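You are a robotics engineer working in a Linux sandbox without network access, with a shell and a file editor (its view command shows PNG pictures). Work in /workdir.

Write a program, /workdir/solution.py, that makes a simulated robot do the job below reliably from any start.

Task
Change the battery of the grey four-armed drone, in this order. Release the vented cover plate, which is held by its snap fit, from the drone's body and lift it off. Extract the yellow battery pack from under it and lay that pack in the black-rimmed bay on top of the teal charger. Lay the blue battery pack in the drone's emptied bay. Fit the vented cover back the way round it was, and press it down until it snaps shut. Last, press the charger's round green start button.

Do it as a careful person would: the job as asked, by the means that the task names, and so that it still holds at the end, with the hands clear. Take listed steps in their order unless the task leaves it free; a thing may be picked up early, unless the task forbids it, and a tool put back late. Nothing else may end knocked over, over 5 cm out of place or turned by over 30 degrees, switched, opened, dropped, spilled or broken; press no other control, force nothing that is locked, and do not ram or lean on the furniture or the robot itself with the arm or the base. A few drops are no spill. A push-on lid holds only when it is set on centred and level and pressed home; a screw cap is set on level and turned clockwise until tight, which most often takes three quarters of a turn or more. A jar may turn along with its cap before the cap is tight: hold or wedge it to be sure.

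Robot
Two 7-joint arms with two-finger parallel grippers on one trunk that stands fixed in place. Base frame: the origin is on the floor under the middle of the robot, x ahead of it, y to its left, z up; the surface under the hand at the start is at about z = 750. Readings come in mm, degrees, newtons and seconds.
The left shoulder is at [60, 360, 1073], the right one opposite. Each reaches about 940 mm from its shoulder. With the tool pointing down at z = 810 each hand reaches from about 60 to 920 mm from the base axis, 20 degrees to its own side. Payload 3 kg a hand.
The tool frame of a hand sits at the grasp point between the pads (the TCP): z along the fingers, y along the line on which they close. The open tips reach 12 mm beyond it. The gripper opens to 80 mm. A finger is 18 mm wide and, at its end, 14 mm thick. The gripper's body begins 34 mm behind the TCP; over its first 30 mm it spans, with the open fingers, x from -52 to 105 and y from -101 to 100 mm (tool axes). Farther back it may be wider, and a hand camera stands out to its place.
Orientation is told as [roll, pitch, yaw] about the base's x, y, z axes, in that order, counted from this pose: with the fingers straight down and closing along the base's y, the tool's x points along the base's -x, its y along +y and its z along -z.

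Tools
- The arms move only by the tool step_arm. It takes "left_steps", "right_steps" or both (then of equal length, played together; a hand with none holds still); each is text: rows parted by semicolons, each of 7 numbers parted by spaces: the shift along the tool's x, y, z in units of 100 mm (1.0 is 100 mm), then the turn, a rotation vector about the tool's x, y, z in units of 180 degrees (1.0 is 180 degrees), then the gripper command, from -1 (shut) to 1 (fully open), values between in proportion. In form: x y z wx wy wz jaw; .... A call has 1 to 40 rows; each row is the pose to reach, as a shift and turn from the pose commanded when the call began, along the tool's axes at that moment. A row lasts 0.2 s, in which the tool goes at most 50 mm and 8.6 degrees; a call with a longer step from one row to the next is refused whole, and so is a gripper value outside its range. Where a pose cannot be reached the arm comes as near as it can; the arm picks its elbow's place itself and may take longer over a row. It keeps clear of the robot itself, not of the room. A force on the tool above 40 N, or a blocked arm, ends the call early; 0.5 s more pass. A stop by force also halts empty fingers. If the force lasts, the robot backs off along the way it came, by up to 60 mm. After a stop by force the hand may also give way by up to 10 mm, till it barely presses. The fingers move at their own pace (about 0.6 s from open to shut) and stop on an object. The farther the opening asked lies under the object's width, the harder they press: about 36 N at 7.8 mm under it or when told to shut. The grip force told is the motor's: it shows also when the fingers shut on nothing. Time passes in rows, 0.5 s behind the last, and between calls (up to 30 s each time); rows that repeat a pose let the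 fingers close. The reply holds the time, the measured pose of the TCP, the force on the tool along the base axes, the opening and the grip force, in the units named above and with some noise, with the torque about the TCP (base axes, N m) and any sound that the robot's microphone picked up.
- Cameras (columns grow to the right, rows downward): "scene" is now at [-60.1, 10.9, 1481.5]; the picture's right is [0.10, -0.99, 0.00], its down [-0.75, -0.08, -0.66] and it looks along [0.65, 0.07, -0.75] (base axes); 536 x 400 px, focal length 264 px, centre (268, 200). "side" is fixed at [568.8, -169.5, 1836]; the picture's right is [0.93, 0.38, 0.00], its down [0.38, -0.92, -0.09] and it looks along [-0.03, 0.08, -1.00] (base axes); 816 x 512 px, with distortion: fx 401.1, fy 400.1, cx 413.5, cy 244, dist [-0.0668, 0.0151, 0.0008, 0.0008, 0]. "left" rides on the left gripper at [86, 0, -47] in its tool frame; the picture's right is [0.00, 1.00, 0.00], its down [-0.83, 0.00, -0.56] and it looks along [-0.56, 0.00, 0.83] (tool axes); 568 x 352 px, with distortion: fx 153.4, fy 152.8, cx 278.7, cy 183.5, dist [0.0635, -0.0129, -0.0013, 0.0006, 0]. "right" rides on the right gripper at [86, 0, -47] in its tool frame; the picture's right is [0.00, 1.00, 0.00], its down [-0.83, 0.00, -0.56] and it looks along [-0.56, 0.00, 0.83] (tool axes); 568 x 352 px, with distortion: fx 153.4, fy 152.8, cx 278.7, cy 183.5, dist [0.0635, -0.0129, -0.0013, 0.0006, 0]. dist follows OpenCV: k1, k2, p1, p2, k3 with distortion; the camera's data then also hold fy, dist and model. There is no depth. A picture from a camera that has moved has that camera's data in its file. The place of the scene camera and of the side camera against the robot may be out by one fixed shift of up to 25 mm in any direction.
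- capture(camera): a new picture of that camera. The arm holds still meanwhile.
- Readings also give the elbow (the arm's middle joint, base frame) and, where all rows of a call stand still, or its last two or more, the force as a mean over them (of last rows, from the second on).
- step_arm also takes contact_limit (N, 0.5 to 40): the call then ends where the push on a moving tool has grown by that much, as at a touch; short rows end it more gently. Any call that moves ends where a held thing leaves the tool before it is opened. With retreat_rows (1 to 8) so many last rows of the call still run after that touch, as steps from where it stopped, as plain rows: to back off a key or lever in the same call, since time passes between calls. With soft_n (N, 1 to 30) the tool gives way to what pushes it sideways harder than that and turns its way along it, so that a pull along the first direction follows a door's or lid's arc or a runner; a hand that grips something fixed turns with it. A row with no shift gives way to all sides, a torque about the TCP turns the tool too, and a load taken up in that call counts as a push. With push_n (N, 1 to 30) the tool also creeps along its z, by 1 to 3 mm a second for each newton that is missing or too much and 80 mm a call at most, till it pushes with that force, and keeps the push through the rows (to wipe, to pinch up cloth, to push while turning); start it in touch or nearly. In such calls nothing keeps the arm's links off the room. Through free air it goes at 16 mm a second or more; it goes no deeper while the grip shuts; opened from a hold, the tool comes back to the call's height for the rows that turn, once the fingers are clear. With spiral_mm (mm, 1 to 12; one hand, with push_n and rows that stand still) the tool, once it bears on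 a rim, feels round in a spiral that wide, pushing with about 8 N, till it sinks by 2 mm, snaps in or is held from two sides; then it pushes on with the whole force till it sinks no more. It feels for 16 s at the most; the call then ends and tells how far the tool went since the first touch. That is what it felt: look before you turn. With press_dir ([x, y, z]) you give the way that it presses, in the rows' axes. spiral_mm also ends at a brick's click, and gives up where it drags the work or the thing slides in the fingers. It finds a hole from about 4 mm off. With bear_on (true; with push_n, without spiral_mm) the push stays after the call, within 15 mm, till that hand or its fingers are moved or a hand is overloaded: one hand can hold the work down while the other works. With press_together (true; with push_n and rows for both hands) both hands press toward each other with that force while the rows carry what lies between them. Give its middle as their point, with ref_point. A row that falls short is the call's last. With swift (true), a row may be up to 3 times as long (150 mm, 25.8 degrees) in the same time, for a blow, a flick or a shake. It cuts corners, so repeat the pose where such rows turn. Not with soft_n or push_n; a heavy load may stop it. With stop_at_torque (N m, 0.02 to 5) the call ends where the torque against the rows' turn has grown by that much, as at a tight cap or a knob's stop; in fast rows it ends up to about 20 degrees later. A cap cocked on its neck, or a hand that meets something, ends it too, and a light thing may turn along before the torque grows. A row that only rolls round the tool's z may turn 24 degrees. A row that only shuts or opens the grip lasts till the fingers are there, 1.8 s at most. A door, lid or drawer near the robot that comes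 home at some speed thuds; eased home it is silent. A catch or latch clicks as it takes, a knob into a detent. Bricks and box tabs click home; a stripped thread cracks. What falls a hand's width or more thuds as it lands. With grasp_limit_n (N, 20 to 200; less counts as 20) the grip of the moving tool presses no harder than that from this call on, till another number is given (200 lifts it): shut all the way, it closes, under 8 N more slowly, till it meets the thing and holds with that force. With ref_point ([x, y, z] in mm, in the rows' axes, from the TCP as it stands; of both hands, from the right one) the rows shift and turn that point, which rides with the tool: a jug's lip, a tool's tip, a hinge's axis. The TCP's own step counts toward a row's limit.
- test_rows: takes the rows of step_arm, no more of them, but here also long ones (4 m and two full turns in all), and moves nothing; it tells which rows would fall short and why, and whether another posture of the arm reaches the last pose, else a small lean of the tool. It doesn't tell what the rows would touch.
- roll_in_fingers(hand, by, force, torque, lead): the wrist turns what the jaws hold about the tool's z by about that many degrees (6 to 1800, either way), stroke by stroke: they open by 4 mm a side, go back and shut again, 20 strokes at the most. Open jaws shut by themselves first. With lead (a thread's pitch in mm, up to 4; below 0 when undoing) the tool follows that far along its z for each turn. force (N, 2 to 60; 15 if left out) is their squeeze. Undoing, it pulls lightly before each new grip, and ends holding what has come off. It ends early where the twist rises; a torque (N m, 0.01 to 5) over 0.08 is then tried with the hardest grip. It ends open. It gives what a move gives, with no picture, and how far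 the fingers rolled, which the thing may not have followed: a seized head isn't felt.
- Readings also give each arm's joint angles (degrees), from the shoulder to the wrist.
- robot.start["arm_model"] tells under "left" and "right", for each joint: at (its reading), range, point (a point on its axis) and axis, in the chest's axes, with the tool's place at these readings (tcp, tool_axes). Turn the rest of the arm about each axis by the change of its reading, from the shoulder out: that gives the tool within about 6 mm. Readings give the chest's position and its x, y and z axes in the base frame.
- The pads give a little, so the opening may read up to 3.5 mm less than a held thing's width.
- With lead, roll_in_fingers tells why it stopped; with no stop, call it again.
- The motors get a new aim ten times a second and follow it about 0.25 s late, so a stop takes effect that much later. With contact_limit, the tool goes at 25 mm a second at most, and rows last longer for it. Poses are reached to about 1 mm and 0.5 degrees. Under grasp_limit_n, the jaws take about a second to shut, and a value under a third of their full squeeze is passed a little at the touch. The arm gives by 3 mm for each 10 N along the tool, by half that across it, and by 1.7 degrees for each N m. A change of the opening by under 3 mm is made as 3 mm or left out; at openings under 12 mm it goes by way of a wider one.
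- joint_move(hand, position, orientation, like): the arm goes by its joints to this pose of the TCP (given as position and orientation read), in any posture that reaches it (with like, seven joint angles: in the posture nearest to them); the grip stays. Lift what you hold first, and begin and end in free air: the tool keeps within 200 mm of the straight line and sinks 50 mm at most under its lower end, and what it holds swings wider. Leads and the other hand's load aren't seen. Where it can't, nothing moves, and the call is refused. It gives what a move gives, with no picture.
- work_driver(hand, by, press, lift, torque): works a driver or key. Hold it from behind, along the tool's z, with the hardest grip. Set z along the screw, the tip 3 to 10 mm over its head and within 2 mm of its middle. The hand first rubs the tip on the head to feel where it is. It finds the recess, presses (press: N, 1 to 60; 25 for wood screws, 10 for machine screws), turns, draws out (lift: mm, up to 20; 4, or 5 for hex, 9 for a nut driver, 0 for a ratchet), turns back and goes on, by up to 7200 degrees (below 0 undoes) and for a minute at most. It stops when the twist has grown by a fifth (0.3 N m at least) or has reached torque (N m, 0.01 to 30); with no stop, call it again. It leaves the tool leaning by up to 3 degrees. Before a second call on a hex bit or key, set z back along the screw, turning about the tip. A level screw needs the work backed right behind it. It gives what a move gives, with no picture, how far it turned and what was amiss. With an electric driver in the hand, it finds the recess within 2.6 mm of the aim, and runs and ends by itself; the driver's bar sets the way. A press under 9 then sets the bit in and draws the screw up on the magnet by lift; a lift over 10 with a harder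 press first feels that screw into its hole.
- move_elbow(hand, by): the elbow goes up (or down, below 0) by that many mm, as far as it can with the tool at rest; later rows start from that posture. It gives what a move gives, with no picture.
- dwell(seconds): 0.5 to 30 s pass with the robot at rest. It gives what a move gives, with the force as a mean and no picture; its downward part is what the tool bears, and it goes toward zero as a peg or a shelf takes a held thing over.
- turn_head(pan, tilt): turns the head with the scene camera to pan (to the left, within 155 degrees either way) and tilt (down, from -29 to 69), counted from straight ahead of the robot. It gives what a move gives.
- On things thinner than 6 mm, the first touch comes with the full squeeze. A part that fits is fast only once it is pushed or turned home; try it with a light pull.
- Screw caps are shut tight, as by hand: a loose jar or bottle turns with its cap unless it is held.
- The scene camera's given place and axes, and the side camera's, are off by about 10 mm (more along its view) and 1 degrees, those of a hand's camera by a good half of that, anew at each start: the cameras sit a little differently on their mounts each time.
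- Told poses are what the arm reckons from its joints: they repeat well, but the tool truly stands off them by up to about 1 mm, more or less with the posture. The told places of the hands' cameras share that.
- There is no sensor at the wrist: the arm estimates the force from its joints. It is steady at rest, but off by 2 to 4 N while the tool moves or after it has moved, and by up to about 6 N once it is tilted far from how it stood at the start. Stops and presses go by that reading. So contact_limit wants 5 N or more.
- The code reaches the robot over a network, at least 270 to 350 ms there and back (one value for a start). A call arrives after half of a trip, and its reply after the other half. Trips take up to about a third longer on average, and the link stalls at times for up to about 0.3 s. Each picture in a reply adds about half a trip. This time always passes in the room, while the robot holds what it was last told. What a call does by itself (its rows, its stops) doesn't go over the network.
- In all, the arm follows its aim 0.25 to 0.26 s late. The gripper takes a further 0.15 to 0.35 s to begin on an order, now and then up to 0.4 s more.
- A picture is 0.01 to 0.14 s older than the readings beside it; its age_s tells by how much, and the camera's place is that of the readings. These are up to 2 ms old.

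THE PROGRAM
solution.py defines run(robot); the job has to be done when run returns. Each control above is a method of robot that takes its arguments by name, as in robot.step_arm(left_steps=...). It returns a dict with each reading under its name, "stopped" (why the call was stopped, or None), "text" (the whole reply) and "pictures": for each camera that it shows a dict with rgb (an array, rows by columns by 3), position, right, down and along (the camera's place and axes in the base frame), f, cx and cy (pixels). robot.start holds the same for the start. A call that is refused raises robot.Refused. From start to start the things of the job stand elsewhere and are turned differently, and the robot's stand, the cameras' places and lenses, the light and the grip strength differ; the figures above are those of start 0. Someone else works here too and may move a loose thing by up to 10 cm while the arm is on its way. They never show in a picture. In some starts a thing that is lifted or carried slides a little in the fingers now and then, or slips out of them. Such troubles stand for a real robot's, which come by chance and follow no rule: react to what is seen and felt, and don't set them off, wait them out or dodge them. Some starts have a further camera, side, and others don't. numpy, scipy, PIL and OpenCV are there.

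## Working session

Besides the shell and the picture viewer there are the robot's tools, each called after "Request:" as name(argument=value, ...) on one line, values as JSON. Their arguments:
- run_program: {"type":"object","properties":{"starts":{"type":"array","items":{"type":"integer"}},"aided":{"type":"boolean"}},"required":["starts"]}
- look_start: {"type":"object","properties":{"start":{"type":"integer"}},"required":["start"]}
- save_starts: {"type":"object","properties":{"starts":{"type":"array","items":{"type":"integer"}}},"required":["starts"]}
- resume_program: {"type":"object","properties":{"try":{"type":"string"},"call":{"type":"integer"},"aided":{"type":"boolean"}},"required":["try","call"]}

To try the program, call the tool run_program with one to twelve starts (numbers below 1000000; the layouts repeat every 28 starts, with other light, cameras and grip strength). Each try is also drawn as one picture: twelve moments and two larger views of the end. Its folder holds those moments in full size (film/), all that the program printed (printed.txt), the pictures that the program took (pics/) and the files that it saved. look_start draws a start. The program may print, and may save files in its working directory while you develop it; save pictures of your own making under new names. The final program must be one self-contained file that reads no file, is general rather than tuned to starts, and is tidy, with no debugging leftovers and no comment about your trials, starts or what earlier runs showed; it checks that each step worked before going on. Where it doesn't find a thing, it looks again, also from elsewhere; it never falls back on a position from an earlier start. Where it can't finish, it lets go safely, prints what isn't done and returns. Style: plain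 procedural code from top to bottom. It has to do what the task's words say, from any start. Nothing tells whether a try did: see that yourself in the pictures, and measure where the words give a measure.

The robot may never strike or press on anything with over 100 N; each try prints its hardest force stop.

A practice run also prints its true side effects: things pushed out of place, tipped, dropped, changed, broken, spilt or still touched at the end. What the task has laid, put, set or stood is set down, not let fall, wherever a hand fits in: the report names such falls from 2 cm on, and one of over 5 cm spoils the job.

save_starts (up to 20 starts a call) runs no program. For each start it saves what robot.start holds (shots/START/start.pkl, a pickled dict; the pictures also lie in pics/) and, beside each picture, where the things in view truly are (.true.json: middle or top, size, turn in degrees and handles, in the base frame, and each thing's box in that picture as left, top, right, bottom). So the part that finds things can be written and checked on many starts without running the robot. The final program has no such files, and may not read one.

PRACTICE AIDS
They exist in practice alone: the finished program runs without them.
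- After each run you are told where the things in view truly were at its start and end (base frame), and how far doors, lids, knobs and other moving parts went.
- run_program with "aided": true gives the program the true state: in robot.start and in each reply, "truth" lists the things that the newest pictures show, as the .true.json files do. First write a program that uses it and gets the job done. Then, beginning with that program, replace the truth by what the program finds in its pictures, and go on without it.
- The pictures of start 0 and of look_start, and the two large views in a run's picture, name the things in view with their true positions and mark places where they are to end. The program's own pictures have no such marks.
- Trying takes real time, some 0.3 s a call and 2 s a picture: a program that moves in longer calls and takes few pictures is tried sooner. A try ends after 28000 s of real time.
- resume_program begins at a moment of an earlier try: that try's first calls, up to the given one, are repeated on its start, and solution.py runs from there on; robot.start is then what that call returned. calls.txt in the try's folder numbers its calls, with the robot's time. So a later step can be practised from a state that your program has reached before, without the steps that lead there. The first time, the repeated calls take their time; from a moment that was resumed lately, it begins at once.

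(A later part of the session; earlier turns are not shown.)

```bash
cd /workdir; ls; cat dev/build.sh; cat dev/res.py; wc -l dev/*.py solution.py
```

```text
dev
pics
runs
shots
solution.py
start0
v
#!/bin/sh
cd /workdir/dev; cat p0.py p1.py p2.py p3.py > sol.py; cat sol.py $@ > ../solution.py; python3 -c "import sol" && wc -l sol.py
"""res.py run call [exp.py]: builds a solution that resumes with the state saved at that step"""
import pickle,glob,sys,base64,os
S=pickle.load(open(glob.glob('/workdir/runs/'+sys.argv[1])[0]+'/snap.pkl','rb')); print(sorted(S))
call=int(sys.argv[2])
notes=open('/workdir/runs/'+sys.argv[1]+'/notes.txt').read().split('\n')
words=[l[3:].rsplit(' @',1)[0] for l in notes if l.startswith('== ') and l.endswith('@%d'%call)][-1]
src='''
_SAVED=pickle.loads(__import__('base64').b64decode(%r)); COUNT[0]=%d; _WORDS=%r
def tr(tag):
    r=state['robot'].capture(camera='left'); t={x['name']:x for x in r.get('truth',[])}; R=state['reading']
    print(tag,'L',R['left_position'][2],R['left_force'],R['left_opening'],'R',R['right_position'][2],R['right_force'],R['right_opening'],state['sounds'],(R['stopped'] or '')[:16],'|',*[(t[n]['tilt'],t[n]['foot_top_z']) for n in ('drone frame','vented cover') if n in t])
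def experiment():
    work(STEPS[[w for w,_ in STEPS].index(_WORDS):])
def _run(robot):
    state.update(_SAVED,robot=robot,reading=robot.start); experiment()
'''%(base64.b64encode(S[call]),call,words)
open('/workdir/dev/_res.py','w').write(src)
os.system('/workdir/dev/build.sh dbg.py _res.py '+' '.join(sys.argv[3:]))
     9 dev/_res.py
    94 dev/a1.py
    17 dev/a2.py
    65 dev/ba.py
    17 dev/c.py
    13 dev/cams.py
     7 dev/chk.py
    76 dev/cov.py
     8 dev/crop.py
    50 dev/dbg.py
    43 dev/dv.py
    23 dev/dw.py
    21 dev/e1.py
    13 dev/e2.py
    16 dev/e3.py
    18 dev/e4.py
    23 dev/e5.py
    20 dev/e6.py
    14 dev/e7.py
    16 dev/e8.py
    26 dev/e9.py
    62 dev/geo.py
    17 dev/k2.py
    24 dev/kin.py
    13 dev/lg.py
    64 dev/lib0.py
     7 dev/mk.py
    62 dev/mod.py
    13 dev/mont.py
   103 dev/mot.py
    81 dev/p0.py
   252 dev/p1.py
   206 dev/p2.py
   544 dev/p3.py
    18 dev/res.py
  1083 dev/sol.py
    13 dev/t.py
    17 dev/t1.py
     9 dev/t2.py
    13 dev/t3.py
    34 dev/t4.py
    19 dev/t4p.py
    22 dev/t5.py
     9 dev/t6.py
    16 dev/t7.py
    26 dev/t8.py
     5 dev/t9.py
    11 dev/tab.py
    11 dev/u1.py
    24 dev/u2.py
     8 dev/u3.py
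     5 dev/u4.py
   194 dev/vis.py
    11 dev/vw.py
    17 dev/x1.py
    36 dev/x2.py
    17 dev/x3.py
    16 dev/x4.py
     2 dev/x5.py
  1133 solution.py
  4806 total
```

```bash
cd /workdir; cat dev/p0.py dev/p1.py
```

```text
"""Changes the drone's battery: cover off, yellow pack into the charger, blue pack in, cover on, start button.

Poses are 4 x 4 matrices in mm. A hand's pose is the identity with its fingers straight down; its camera then
sits on its -x side. Things are found by matching the edges of their shapes in the pictures.
"""
import re
from contextlib import suppress
from itertools import product

import cv2
import numpy as np
from scipy.interpolate import CubicSpline
from scipy.optimize import least_squares
from scipy.spatial.transform import Rotation

TABLE = 750.0
CLEAR = TABLE + 82
UP = np.array([0.0, 0.0, 1.0])
DOWN = np.diag([-1.0, 1.0, -1.0])
SHOULDER = {"left": np.array([60.0, 360.0]), "right": np.array([60.0, -360.0])}
state = {}


class Setback(Exception):
    """Something didn't work out; the step may be tried again."""


# ---------------------------------------------------------------- geometry

def turn(degrees):
    return Rotation.from_rotvec(degrees, degrees=True).as_matrix()


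def pose(position, yaw=0.0, pitch=0.0):
    T = np.eye(4)
    T[:3, :3] = turn([0, 0, yaw]) @ turn([0, pitch, 0])
    T[:3, 3] = position
    return T


def shifted(T, x):
    """T after a shift x[:3] and a turn x[3:6] (degrees) in its own axes."""
    step = np.eye(4)
    step[:3, :3], step[:3, 3] = turn(x[3:6]), x[:3]
    return T @ step


def raised(T, mm):
    return pose(UP * mm) @ T


def at_height(T, z):
    return raised(T, z - T[2, 3])


def seen_from(A, B):
    return np.linalg.inv(A) @ B


def yaw_of(T):
    return np.degrees(np.arctan2(T[1, 0] - T[0, 1], T[0, 0] + T[1, 1]))


def tilt_of(T):
    return np.degrees(np.arccos(min(T[2, 2], 1.0)))


def levelled(T):
    return pose(T[:3, 3], yaw_of(T))


def near(A, B, mm, degrees):
    change = seen_from(A, B)
    return np.linalg.norm(change[:3, 3]) < mm and np.degrees(Rotation.from_matrix(change[:3, :3]).magnitude()) < degrees


# ---------------------------------------------------------------- shapes
# The drone and its cover share a frame: the origin on the cover's top over the middle of the bay, x toward the
# narrow end. The charger's origin is the middle of its bay's floor, a pack's the middle of its label; x points to +.

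GREY, TEAL, GOLD, GREEN = (1, 1, 1), (0.2, 1, 1), (1, 0.6, -0.1), (0.2, 1, -0.4)
SLOTS = [
    (-42.5, -16.6, 7.2), (-43.2, -10.4, 7.2), (-44.0, -4.1, 7.3), (-44.7, 2.3, 7.3), (-45.0, 8.7, 6.9), (-44.8, 15.2, 6.0),
    (-44.2, 21.7, 4.6), (-21.1, -30.1, 7.1), (-21.7, -24.1, 7.1), (-22.5, -18.1, 7.1), (-23.4, -11.9, 7.1), (-24.0, -5.8, 7.1),
    (-24.6, 0.5, 7.1), (-25.4, 6.8, 7.1), (-26.3, 13.2, 7.1), (-27.0, 19.7, 7.1), (-27.7, 26.3, 7.1), (-28.4, 32.9, 7.1),
    (-2.4, -24.8, 7.0), (-3.3, -18.9, 7.0), (-3.9, -12.8, 7.0), (-4.7, -6.7, 7.0), (-5.5, -0.6, 7.0), (-6.2, 5.7, 7.0),
    (-7.0, 12.1, 7.0), (-7.7, 18.4, 7.0), (-8.5, 24.9, 7.0), (15.9, -25.3, 5.1), (15.5, -19.7, 6.9), (14.8, -13.8, 6.9),
    (14.3, -7.8, 6.9), (13.6, -1.8, 6.9), (12.8, 4.2, 6.9), (12.0, 10.4, 6.9), (11.4, 16.6, 6.9), (10.7, 23.0, 6.9),
    (33.8, -20.5, 6.8), (33.1, -14.6, 6.8), (32.5, -8.7, 6.8), (31.8, -2.6, 6.8), (31.0, 3.5, 6.8), (30.3, 9.7, 6.8),
    (29.6, 16.0, 6.8), (49.4, -21.3, 4.0), (49.6, -15.5, 5.3), (49.5, -9.6, 5.7), (49.0, -3.6, 6.0), (48.5, 2.4, 6.3),
    (48.1, 8.6, 6.4), (47.5, 14.8, 6.4),
]
RIM = [
    (63.0, 0.0), (61.0, 22.0), (57.1, 30.1), (47.0, 33.6), (22.0, 31.9), (0.0, 35.1), (-18.1, 41.6), (-36.0, 47.9),
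    (-46.5, 43.4), (-60.7, 27.4), (-65.2, 0.0), (-60.6, -31.0), (-47.2, -47.9), (-32.0, -54.9), (-14.9, -47.6),
    (3.4, -38.6), (25.0, -33.5), (50.0, -32.7), (60.3, -28.3), (63.4, -18.0),
]
CUPS = [(63.7, 128.5, -19.8), (76.0, -125.6, -19.9), (-110.7, 118.1, 6.8), (-98.8, -132.1, 6.4)]
ROOTS = [(40, 38, -27), (41, -38, -27), (-50, 45, -14), (-47, -52, -14)]
BUTTON = (76.0, -66.0, 5.0)
STRIPE = -3.2


def edges(line, z, colour=GREY, spacing=3.0):
    """Edge points along a polyline: place, direction to its left, and the change of colour that way."""
    line = np.array(line, float)
    run = np.r_[0, np.cumsum(np.linalg.norm(np.diff(line, axis=0), axis=1))]
    count = max(1, round(run[-1] / spacing))
    at = (np.arange(count) + 0.5) * run[-1] / count
    back, here, ahead = (np.stack([np.interp(at + d, run, c) for c in line.T], 1) for d in (-0.1, 0, 0.1))
    along = (ahead - back) / np.linalg.norm(ahead - back, axis=1)[:, None]
    colour = np.tile(np.array(colour) / np.linalg.norm(colour), (count, 1))
    return np.c_[here, np.full(count, z), -along[:, 1], along[:, 0], np.zeros(count), colour]


def box(x0, x1, y0, y1):
    return [(x0, y0), (x1, y0), (x1, y1), (x0, y1), (x0, y0)]


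def ring(x, y, radius):
    angles = np.radians(np.arange(0, 361, 5))
    return np.c_[x + radius * np.cos(angles), y + radius * np.sin(angles)]


def loop(points, inset=0.0):
    """A smooth closed line through the points, moved to its left by inset."""
    points = np.array(points + points[:1], float)
    run = np.r_[0, np.cumsum(np.linalg.norm(np.diff(points, axis=0), axis=1))]
    curve, at = CubicSpline(run, points, bc_type="periodic"), np.linspace(0, run[-1], 400)
    along = curve(at, 1) / np.linalg.norm(curve(at, 1), axis=1)[:, None]
    return curve(at) + inset * along[:, ::-1] * [-1, 1]


def slot_edges(x, y, half):
    lines = [[(1.5 - half, 1.15), (half - 1.5, 1.15)], [(half, 0.3), (half, -0.3)]]
    return np.vstack([edges(side * np.array(line) @ turn([0, 0, 3.45])[:2, :2] + (x, y), 0, spacing=4) for line in lines for side in (1, -1)])


def arm_edges(root, cup):
    along = np.subtract(cup, root)[:2]
    along = along / np.linalg.norm(along)
    ends, aside = np.array([root[:2], cup[:2] - 20 * along]), 6 * along[::-1] * (1, -1)
    return np.vstack([edges(ends + aside, root[2], spacing=6), edges(ends[::-1] - aside, root[2], spacing=6)])


def pack_edges(wrap, stripe, half):
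    ends = [edges([(26.6, -2), (26.6, 12)], 0, wrap, 1), edges([(-26.6, 12), (-26.6, -2)], 0, wrap, 1),
            edges([(-26.6, -4), (-26.6, -10)], 0, GREY, 1), edges([(26.6, -10), (26.6, -4)], 0, GREY, 1)]
    sides = [edges([(25, half), (-25, half)], 0, wrap, 2), edges([(-25, -half), (25, -half)], 0, wrap, 3),
             edges([(25, STRIPE), (-25, STRIPE)], 0, stripe, 2), edges([(-25, -10.7), (25, -10.7)], 0, stripe, 3)]
    return np.vstack(ends + sides)


VENTS = np.vstack([slot_edges(*slot) for slot in SLOTS])
BRIM = edges(loop(RIM, -2), -15, spacing=4)
RINGS = np.vstack([edges(line, z, spacing=5) for x, y, z in CUPS for line in (ring(x, y, 16.2), ring(x, y, 14.4)[::-1])])
CLOSED = np.vstack([VENTS, RINGS])
DRONE = np.vstack([BRIM, *map(arm_edges, ROOTS, CUPS), *(edges(ring(x, y, 17), z, spacing=8) for x, y, z in CUPS)])
TUB = np.vstack([
    edges(loop(RIM, -0.9), -17, spacing=4), edges(loop(RIM, 0.9)[::-1], -17, spacing=4),
    edges(box(-39.7, 39.7, -17.7, 17.7), -23.7), edges(box(-37, 37, -15, 15)[::-1], -23.7), RINGS,
])
DISPLAY = edges(box(-41, 41, -55, -30)[::-1], 1, TEAL)
CASE = np.vstack([DISPLAY, edges(box(-49, 99, -90, 28), 0, (-0.3, 1, 1), 6)])
PANEL = np.vstack([
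    DISPLAY, edges(ring(*BUTTON[:2], 8), BUTTON[2], GREEN), edges([(-49, -20), (-49, -90), (99, -90), (99, 20)], 0, TEAL, 6),
    *(edges(box(x - 3.2, x + 3.2, -6.3, 6.3), 0.3, GOLD, 2) for x in (-28, 28)),
])
LABELS = {"yellow pack": pack_edges((1, 0.8, 0), (0, 0.2, 1), 12.4), "blue pack": pack_edges((0, 0.3, 1), (1, 0.8, 0.3), 13.1)}
HUES = {"yellow pack": ((0.5, 0.5, -1), 0.28), "blue pack": ((-1, 0, 1), 0.07)}


# ---------------------------------------------------------------- pictures

def view_of(picture):
    axes = np.array([picture["right"], picture["down"], picture["along"]], float).T
    told = pose(picture["position"])
    told[:3, :3] = Rotation.from_matrix(axes).as_matrix()
    dist = picture.get("dist")
    return {"told": told, "mount": np.zeros(6), "image": cv2.GaussianBlur(picture["rgb"].astype(np.float32), (0, 0), 0.6),
            "f": np.array([picture["f"], picture.get("fy") or picture["f"]]), "centre": np.array([picture["cx"], picture["cy"]]),
            "dist": np.zeros(5) if dist is None else np.array(dist, float)}


def camera_pose(view):
    return shifted(view["told"], view["mount"])


def project(view, T, points):
    M = seen_from(camera_pose(view), T)
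    p = points @ M[:3, :3].T + M[:3, 3]
    depth = np.maximum(p[..., 2], np.hypot(p[..., 0], p[..., 1]) / 2.4 + 1e-6)
    x, y = p[..., 0] / depth, p[..., 1] / depth
    k1, k2, p1, p2, k3 = view["dist"]
    r2 = x * x + y * y
    g = 1 + r2 * (k1 + r2 * (k2 + r2 * k3))
    bent = np.stack([x * g + 2 * p1 * x * y + p2 * (r2 + 2 * x * x), y * g + p1 * (r2 + 2 * y * y) + 2 * p2 * x * y], -1)
    return np.where((depth > p[..., 2])[..., None], -99, bent * view["f"] + view["centre"])


def sample(view, pixels):
    x, y = pixels[..., 0].astype(np.float32), pixels[..., 1].astype(np.float32)
    height, width = view["image"].shape[:2]
    inside = (x > 2) & (x < width - 3) & (y > 2) & (y < height - 3)
    return cv2.remap(view["image"], x, y, cv2.INTER_CUBIC, borderMode=cv2.BORDER_REPLICATE), inside


def plane_image(view, T, half, cell):
    """The picture laid on the x-y plane of T: columns follow x, rows follow y."""
    x, y = np.meshgrid(*(np.arange(-n, n + 1) * cell for n in np.round(np.ones(2) * half / cell)))
    return sample(view, project(view, T, np.stack([x, y, 0 * x], -1)))


def first(match):
    return match[0]


def search(model, view, T, reach, yaws, scales=(1.0,), cell=1.0):
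    """The best distinct matches of the model within reach of T in its plane, each as (score, pose)."""
    level = model[:, 2].mean()
    T, places = T @ pose(UP * level), model[:, :3] - UP * level
    eye = seen_from(T, camera_pose(view))[:3, 3]
    lean = np.hypot(*eye[:2]) / abs(eye[2])
    radius = int(max(scales) * (np.hypot(places[:, 0], places[:, 1]) + abs(places[:, 2]) * lean).max() * 1.1 / cell) + 3
    image, inside = plane_image(view, T, np.add(reach, radius * cell), cell)
    image = cv2.GaussianBlur(image, (0, 0), 0.7)
    slopes = [cv2.Sobel(image, -1, dx, 1 - dx) / 8 for dx in (1, 0)]
    size = np.sqrt(sum((g * g).sum(2) for g in slopes)) + 1.0 + 0.02 * image.max(2)
    slopes = [cv2.GaussianBlur(g * (inside / size)[..., None], (0, 0), 0.6) for g in slopes]
    matches = []
    for scale in scales:
        for yaw in yaws:
            points, normals = places @ turn([0, 0, yaw]).T * scale, model[:, 3:6] @ turn([0, 0, yaw]).T
            flat = eye[:2] + (points[:, :2] - eye[:2]) * eye[2] / (eye[2] - points[:, 2:])
            col, row = np.clip(np.round(flat / cell).astype(int) + radius, 0, 2 * radius).T
            score = 0
            for axis in (0, 1):
                stencil = np.zeros((2 * radius + 1, 2 * radius + 1, 3), np.float32)
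                np.add.at(stencil, (row, col), normals[:, axis, None] * model[:, 6:] / len(model))
                score = score + cv2.matchTemplate(slopes[axis], stencil, cv2.TM_CCORR)
            for _ in range(2):
                _, value, _, spot = cv2.minMaxLoc(score)
                cv2.circle(score, spot, 4, -1, -1)
                place = np.r_[(np.array(spot) - np.array(score.shape[::-1]) // 2) * cell, 0]
                matches.append((value, T @ pose(eye + (place - eye) / scale - UP * level, yaw)))
    best = []
    for value, found in sorted(matches, key=first, reverse=True):
        spots = project(view, found, model[::9, :3])
        if len(best) < 3 and all(np.linalg.norm(spots - other, axis=1).mean() > 4 for _, _, other in best):
            best.append((value, found, spots))
    return [match[:2] for match in best]


def measure(model, view, T, reach):
    """For each model point the nearest clear edge of its kind: pixel, direction across it, and whether one was found."""
    at = project(view, T, model[:, :3])
    along = project(view, T, model[:, :3] + 0.5 * np.cross(model[:, 3:6], UP)) - at
    along /= np.linalg.norm(along, axis=1)[:, None] + 1e-9
    step = project(view, T, model[:, :3] + 0.5 * model[:, 3:6]) - at
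    across = along[:, ::-1] * [1, -1]
    across *= np.sign((across * step).sum(1))[:, None]
    limit = np.clip(2 * reach * (across * step).sum(1), 1.5, 14)[:, None]
    offsets = np.arange(-30, 31) * 0.5
    strip = at[:, None] + offsets[:, None] * across[:, None]
    profile = sum(sample(view, strip + side * along[:, None])[0] for side in (-1, 0, 1)) / 3
    slope = np.gradient(profile, 0.5, axis=1)
    strength = (slope * model[:, None, 6:]).sum(2)
    peak = (strength >= np.roll(strength, 1, 1)) & (strength > np.roll(strength, -1, 1)) & (abs(offsets) <= limit)
    peak &= (strength > 0.6 * np.linalg.norm(slope, axis=2)) & (strength > 2 + 0.02 * profile.max(2))
    merit = np.sqrt(np.where(peak, strength, 0)) * np.exp(-((offsets / limit) ** 2))
    k, n = np.clip(merit.argmax(1), 1, len(offsets) - 2), np.arange(len(model))
    a, b, c = strength[n, k - 1], strength[n, k], strength[n, k + 1]
    offset = offsets[k] + 0.25 * np.clip((a - c) / np.minimum(a - 2 * b + c, -1e-6), -1, 1)
    found = (merit.max(1) > 0) & sample(view, at[None])[1][0]
    return at + offset[:, None] * across, across, found


def misses(model, view, T, seen, bloom):
    pixels, across, found = seen
    return (((project(view, T, model[:, :3]) - pixels) * across).sum(1) - bloom)[found]


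def fit(model, view, T, slack):
    """Refines the pose T on the edges in the view, as (share of edges that agree, pose).

    slack tells how far each of its six values may be off; the seventh unknown is how much bright areas bloom."""
    x = np.zeros(7)
    for reach in (3, 2, 1, 1):
        seen = measure(model, view, shifted(T, x), reach)

        def errors(x):
            miss = misses(model, view, shifted(T, x), seen, x[6]) / (0.3 + 0.2 * reach)
            return np.r_[0.5 * np.sign(miss) * np.sqrt(np.log1p(miss**2)), x / [*slack, 0.5]]

        x = least_squares(errors, x, method="lm", max_nfev=150).x
    T = shifted(T, x)
    return (abs(misses(model, view, T, measure(model, view, T, 1), x[6])) < 0.8).sum() / len(model), T


def find(model, view, T, slack, reach, yaws=(0,), scales=(1.0,), cell=1.0):
    return max((fit(model, view, found, slack) for _, found in search(model, view, T, reach, yaws, scales, cell)), key=first)


def calibrate(model, views, poses, height):
    """The camera's true seat on its hand, the model's pose and the miss left, from views fitted one by one."""
    seen = [measure(model, view, T, 1.5) for view, T in zip(views, poses)]

    def errors(x):
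        T = shifted(poses[0], x)
        miss = [misses(model, {**view, "mount": x[7:]}, T, s, x[6]) for view, s in zip(views, seen)]
        return np.r_[*miss, np.degrees(T[:2, 2]) / 0.2, (T[2, 3] - height) / 5, x[6], x[7:] / [8, 8, 15, 0.6, 0.6, 0.6]]

    x = least_squares(errors, np.r_[np.zeros(7), views[0]["mount"]], method="lm").x
    result = least_squares(errors, x, loss="cauchy", f_scale=0.5)
    return result.x[7:], shifted(poses[0], result.x), np.median(abs(result.fun))


def has_hue(name, view, T):
    """Whether the pack's colour shows on its label; glare may wash out most of it."""
    hue, least = HUES[name]
    image, _ = plane_image(view, T, (26, 13), 1)
    return np.percentile(image @ hue / (image.max(2) + 30), 90) > least


def teal_spot(view, T, reach):
    """Middle of the largest teal patch within reach of T in its plane, and how teal it is."""
    image, inside = plane_image(view, T, reach, 4)
    image = np.maximum(image, 0) * inside[..., None]
    teal = (image[..., 1:].min(2) - image[..., 0]) / (image.max(2) + 30)
    _, value, _, spot = cv2.minMaxLoc(cv2.blur(np.clip(teal, 0, 0.25), (31, 31)))
    return value, T @ pose([*(np.array(spot) - np.array(teal.shape[::-1]) // 2) * 4, 0])
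```

```bash
cd /workdir; cat dev/p2.py
```

```text
def look(camera):
    view = view_of(state["robot"].capture(camera=camera)["pictures"][camera])
    return {**view, "mount": state["mount"][camera]}


# ---------------------------------------------------------------- arms

def hand_pose(hand):
    T = pose(state["reading"][hand + "_position"])
    T[:3, :3] = Rotation.from_euler("xyz", state["reading"][hand + "_orientation"], degrees=True).as_matrix()
    return T


def bearing_of(hand, T):
    dx, dy = T[:2, 3] - SHOULDER[hand]
    return np.degrees(np.arctan2(dy, dx))


def wrist_twist(hand, T):
    """How far the wrist is turned from the middle of its range at this pose."""
    return (yaw_of(T) - bearing_of(hand, T) - (55 if hand == "right" else -55) + 180) % 360 - 180


def wrist_yaw(hand, T):
    return wrist_twist(hand, T) + bearing_of(hand, T) + (55 if hand == "right" else -55)


def rows_through(hand, goals, step):
    here = last = hand_pose(hand)
    to_tool = DOWN @ here[:3, :3].T
    rows = []
    for goal in goals:
        ends = []
        for T in (last, goal):
            yaw = wrist_yaw(hand, T)
            ends.append(np.r_[T[:3, 3], yaw, Rotation.from_matrix(turn([0, 0, -yaw]) @ T[:3, :3]).as_rotvec(degrees=True)])
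        change = ends[1] - ends[0]
        count = int(max(np.linalg.norm(change[:3]) / step, np.linalg.norm(change[3:]) / 7.5)) + 1
        for x in np.linspace(ends[0], ends[1], count + 1)[1:]:
            spin = Rotation.from_matrix(to_tool @ turn([0, 0, x[3]]) @ turn(x[4:]) @ DOWN).as_rotvec()
            rows.append([*to_tool @ (x[:3] - here[:3, 3]) / 100, *spin / np.pi])
        last = goal
    return rows


def steps_of(hand, rows):
    jaw = state["jaw"][hand] / 40 - 1
    return {hand + "_steps": "; ".join(" ".join("%.5f" % value for value in [*row, jaw]) for row in rows[:40])}


def take_reply(hand, reply):
    """Keeps the readings and what the sounds tell, and notices a load that has left a hand."""
    state["reading"] = reply
    for sound in re.findall("pop|snap|click", str(reply.get("heard"))):
        if sound == "click":
            state["clicked"] = True
        else:
            state["latched"] = sound == "snap"
    for side, (name, grasped) in list(state["load"].items()):
        if reply[side + "_opening"] < 12:
            del state["load"][side]
            state["known"][name] = at_height(levelled(hand_pose(side) @ grasped), state["table"] + 20)
            if side == hand:
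                raise Setback(f"the {name} slipped out of the fingers")


def play(hand, rows, **options):
    take_reply(hand, state["robot"].step_arm(**steps_of(hand, rows), **options))
    return state["reading"]["stopped"]


def opening(hand):
    return state["reading"][hand + "_opening"]


def jaws(hand, width, **options):
    if width > 0:
        state["load"].pop(hand, None)
    state["jaw"][hand] = width
    play(hand, [[0] * 6] * 4, **options)
    return opening(hand)


def move(hand, *goals, step=40, **options):
    """Moves through the goals. With a contact_limit it tells whether a touch ended the move."""
    for goal in goals:
        for _ in range(4):
            rows = rows_through(hand, [goal], step)
            stopped = play(hand, rows, **options)
            if stopped and "left the tool" in stopped:
                play(hand, [[0] * 6] * 4)
            elif stopped and "contact_limit" in options:
                return True
            elif stopped:
                raise Setback(f"the {hand} arm was stopped: {stopped}")
            elif len(rows) <= 40:
                break
        if not near(hand_pose(hand), goal, 8, 4):
            raise Setback(f"the {hand} arm can't reach that far")
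    return False


def settle(hand, goal):
    """Moves to the goal and takes up what is left of the way."""
    move(hand, goal, step=20)
    if not near(hand_pose(hand), goal, 0.5, 0.3):
        move(hand, goal)


def rise(hand, z=CLEAR):
    if hand_pose(hand)[2, 3] < z - 3:
        move(hand, at_height(hand_pose(hand), z), step=15)


def outward(hand, T):
    """The level direction from the shoulder to T, and the distance."""
    out = np.r_[T[:2, 3] - SHOULDER[hand], 0]
    return out / np.linalg.norm(out), np.linalg.norm(out)


def drawn_in(hand, goal):
    """The goal, brought nearer to the shoulder if it would stretch the arm."""
    out, reach = outward(hand, goal)
    return pose(out * min(0, 775 - reach)) @ goal


def leaned(hand, goal):
    """The goal, leaned outward if it is so near the shoulder that the arm would meet the trunk."""
    out, reach = outward(hand, goal)
    lean = np.clip((300 - reach) / 9, 0, 15)
    T = raised(goal, lean / 6)
    T[:3, :3] = turn(np.cross(UP, out) * lean) @ goal[:3, :3]
    return T


def cramped(hand, goal):
    """Whether the goal is so near the shoulder that it takes the posture with the wrist turned over."""
    return outward(hand, goal)[1] < 310


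def in_reach(hand, goal):
    return "every row is in reach" in state["robot"].test_rows(**steps_of(hand, rows_through(hand, [goal], 45)))["text"]


def turned_over(hand):
    joints = state["reading"][hand + "_joint angles"]
    return abs(joints[4]) > 110 and joints[5] < -8


def posture_suits(hand, goal):
    joints = state["reading"][hand + "_joint angles"]
    return turned_over(hand) == cramped(hand, goal) and abs(joints[2]) < 158 and -205 < joints[6] < 115


def swing(hand, goal):
    """Goes by the joints, in the posture that suits the goal if that can be had; tells whether it got there."""
    bearing = bearing_of(hand, goal)
    roll = (bearing - wrist_yaw(hand, goal)) * (1 if hand == "right" else -1)
    wrist = (-155, -20, (roll + 380) % 360 - 225) if cramped(hand, goal) else (0, 25, roll)
    like = [float(angle) for angle in (bearing, 12, 0, 152, *wrist[:2], np.clip(wrist[2], -200, 110))]
    angles = Rotation.from_matrix(goal[:3, :3]).as_euler("xyz", degrees=True)
    for options in ({"like": like}, {}):
        with suppress(state["robot"].Refused):
            take_reply(hand, state["robot"].joint_move(hand=hand, position=goal[:3, 3].tolist(), orientation=angles.tolist(), **options))
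            return near(hand_pose(hand), goal, 8, 4)
    return False


def travel(hand, goal):
    """Goes to the goal over the top of the things on the table."""
    rise(hand)
    over = at_height(goal, max(goal[2, 3], CLEAR))
    straight = in_reach(hand, over)
    if not (straight and posture_suits(hand, goal)):
        if in_reach(hand, at_height(hand_pose(hand), CLEAR + 25)):
            rise(hand, CLEAR + 25)
        if not swing(hand, at_height(goal, max(goal[2, 3], CLEAR + 25))) and not straight:
            raise Setback(f"the {hand} arm finds no way there")
    if not near(hand_pose(hand), over, 3, 2):
        move(hand, over, step=30 if hand in state["load"] else 45)
    if goal[2, 3] < CLEAR - 3:
        move(hand, goal, step=15)


def reached(hand, goal):
    """Travels to the goal and tells whether the arm got there; only a lost load counts as a setback."""
    laden = hand in state["load"]
    try:
        travel(hand, goal)
    except Setback:
        if laden and hand not in state["load"]:
            raise
        return False
    return True


def set_aside(hand, goal):
    """Sets the load down a short way off, for a better grip on it, and comes back."""
    start, (name, grasped) = hand_pose(hand), state["load"][hand]
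    move(hand, raised(start, 18), raised(goal, 20), step=20)
    move(hand, raised(goal, -1), step=3, contact_limit=6)
    state["known"][name] = levelled(hand_pose(hand) @ grasped)
    jaws(hand, min(80, opening(hand) + 21))
    move(hand, raised(goal, 22), at_height(start, CLEAR), step=20)
```

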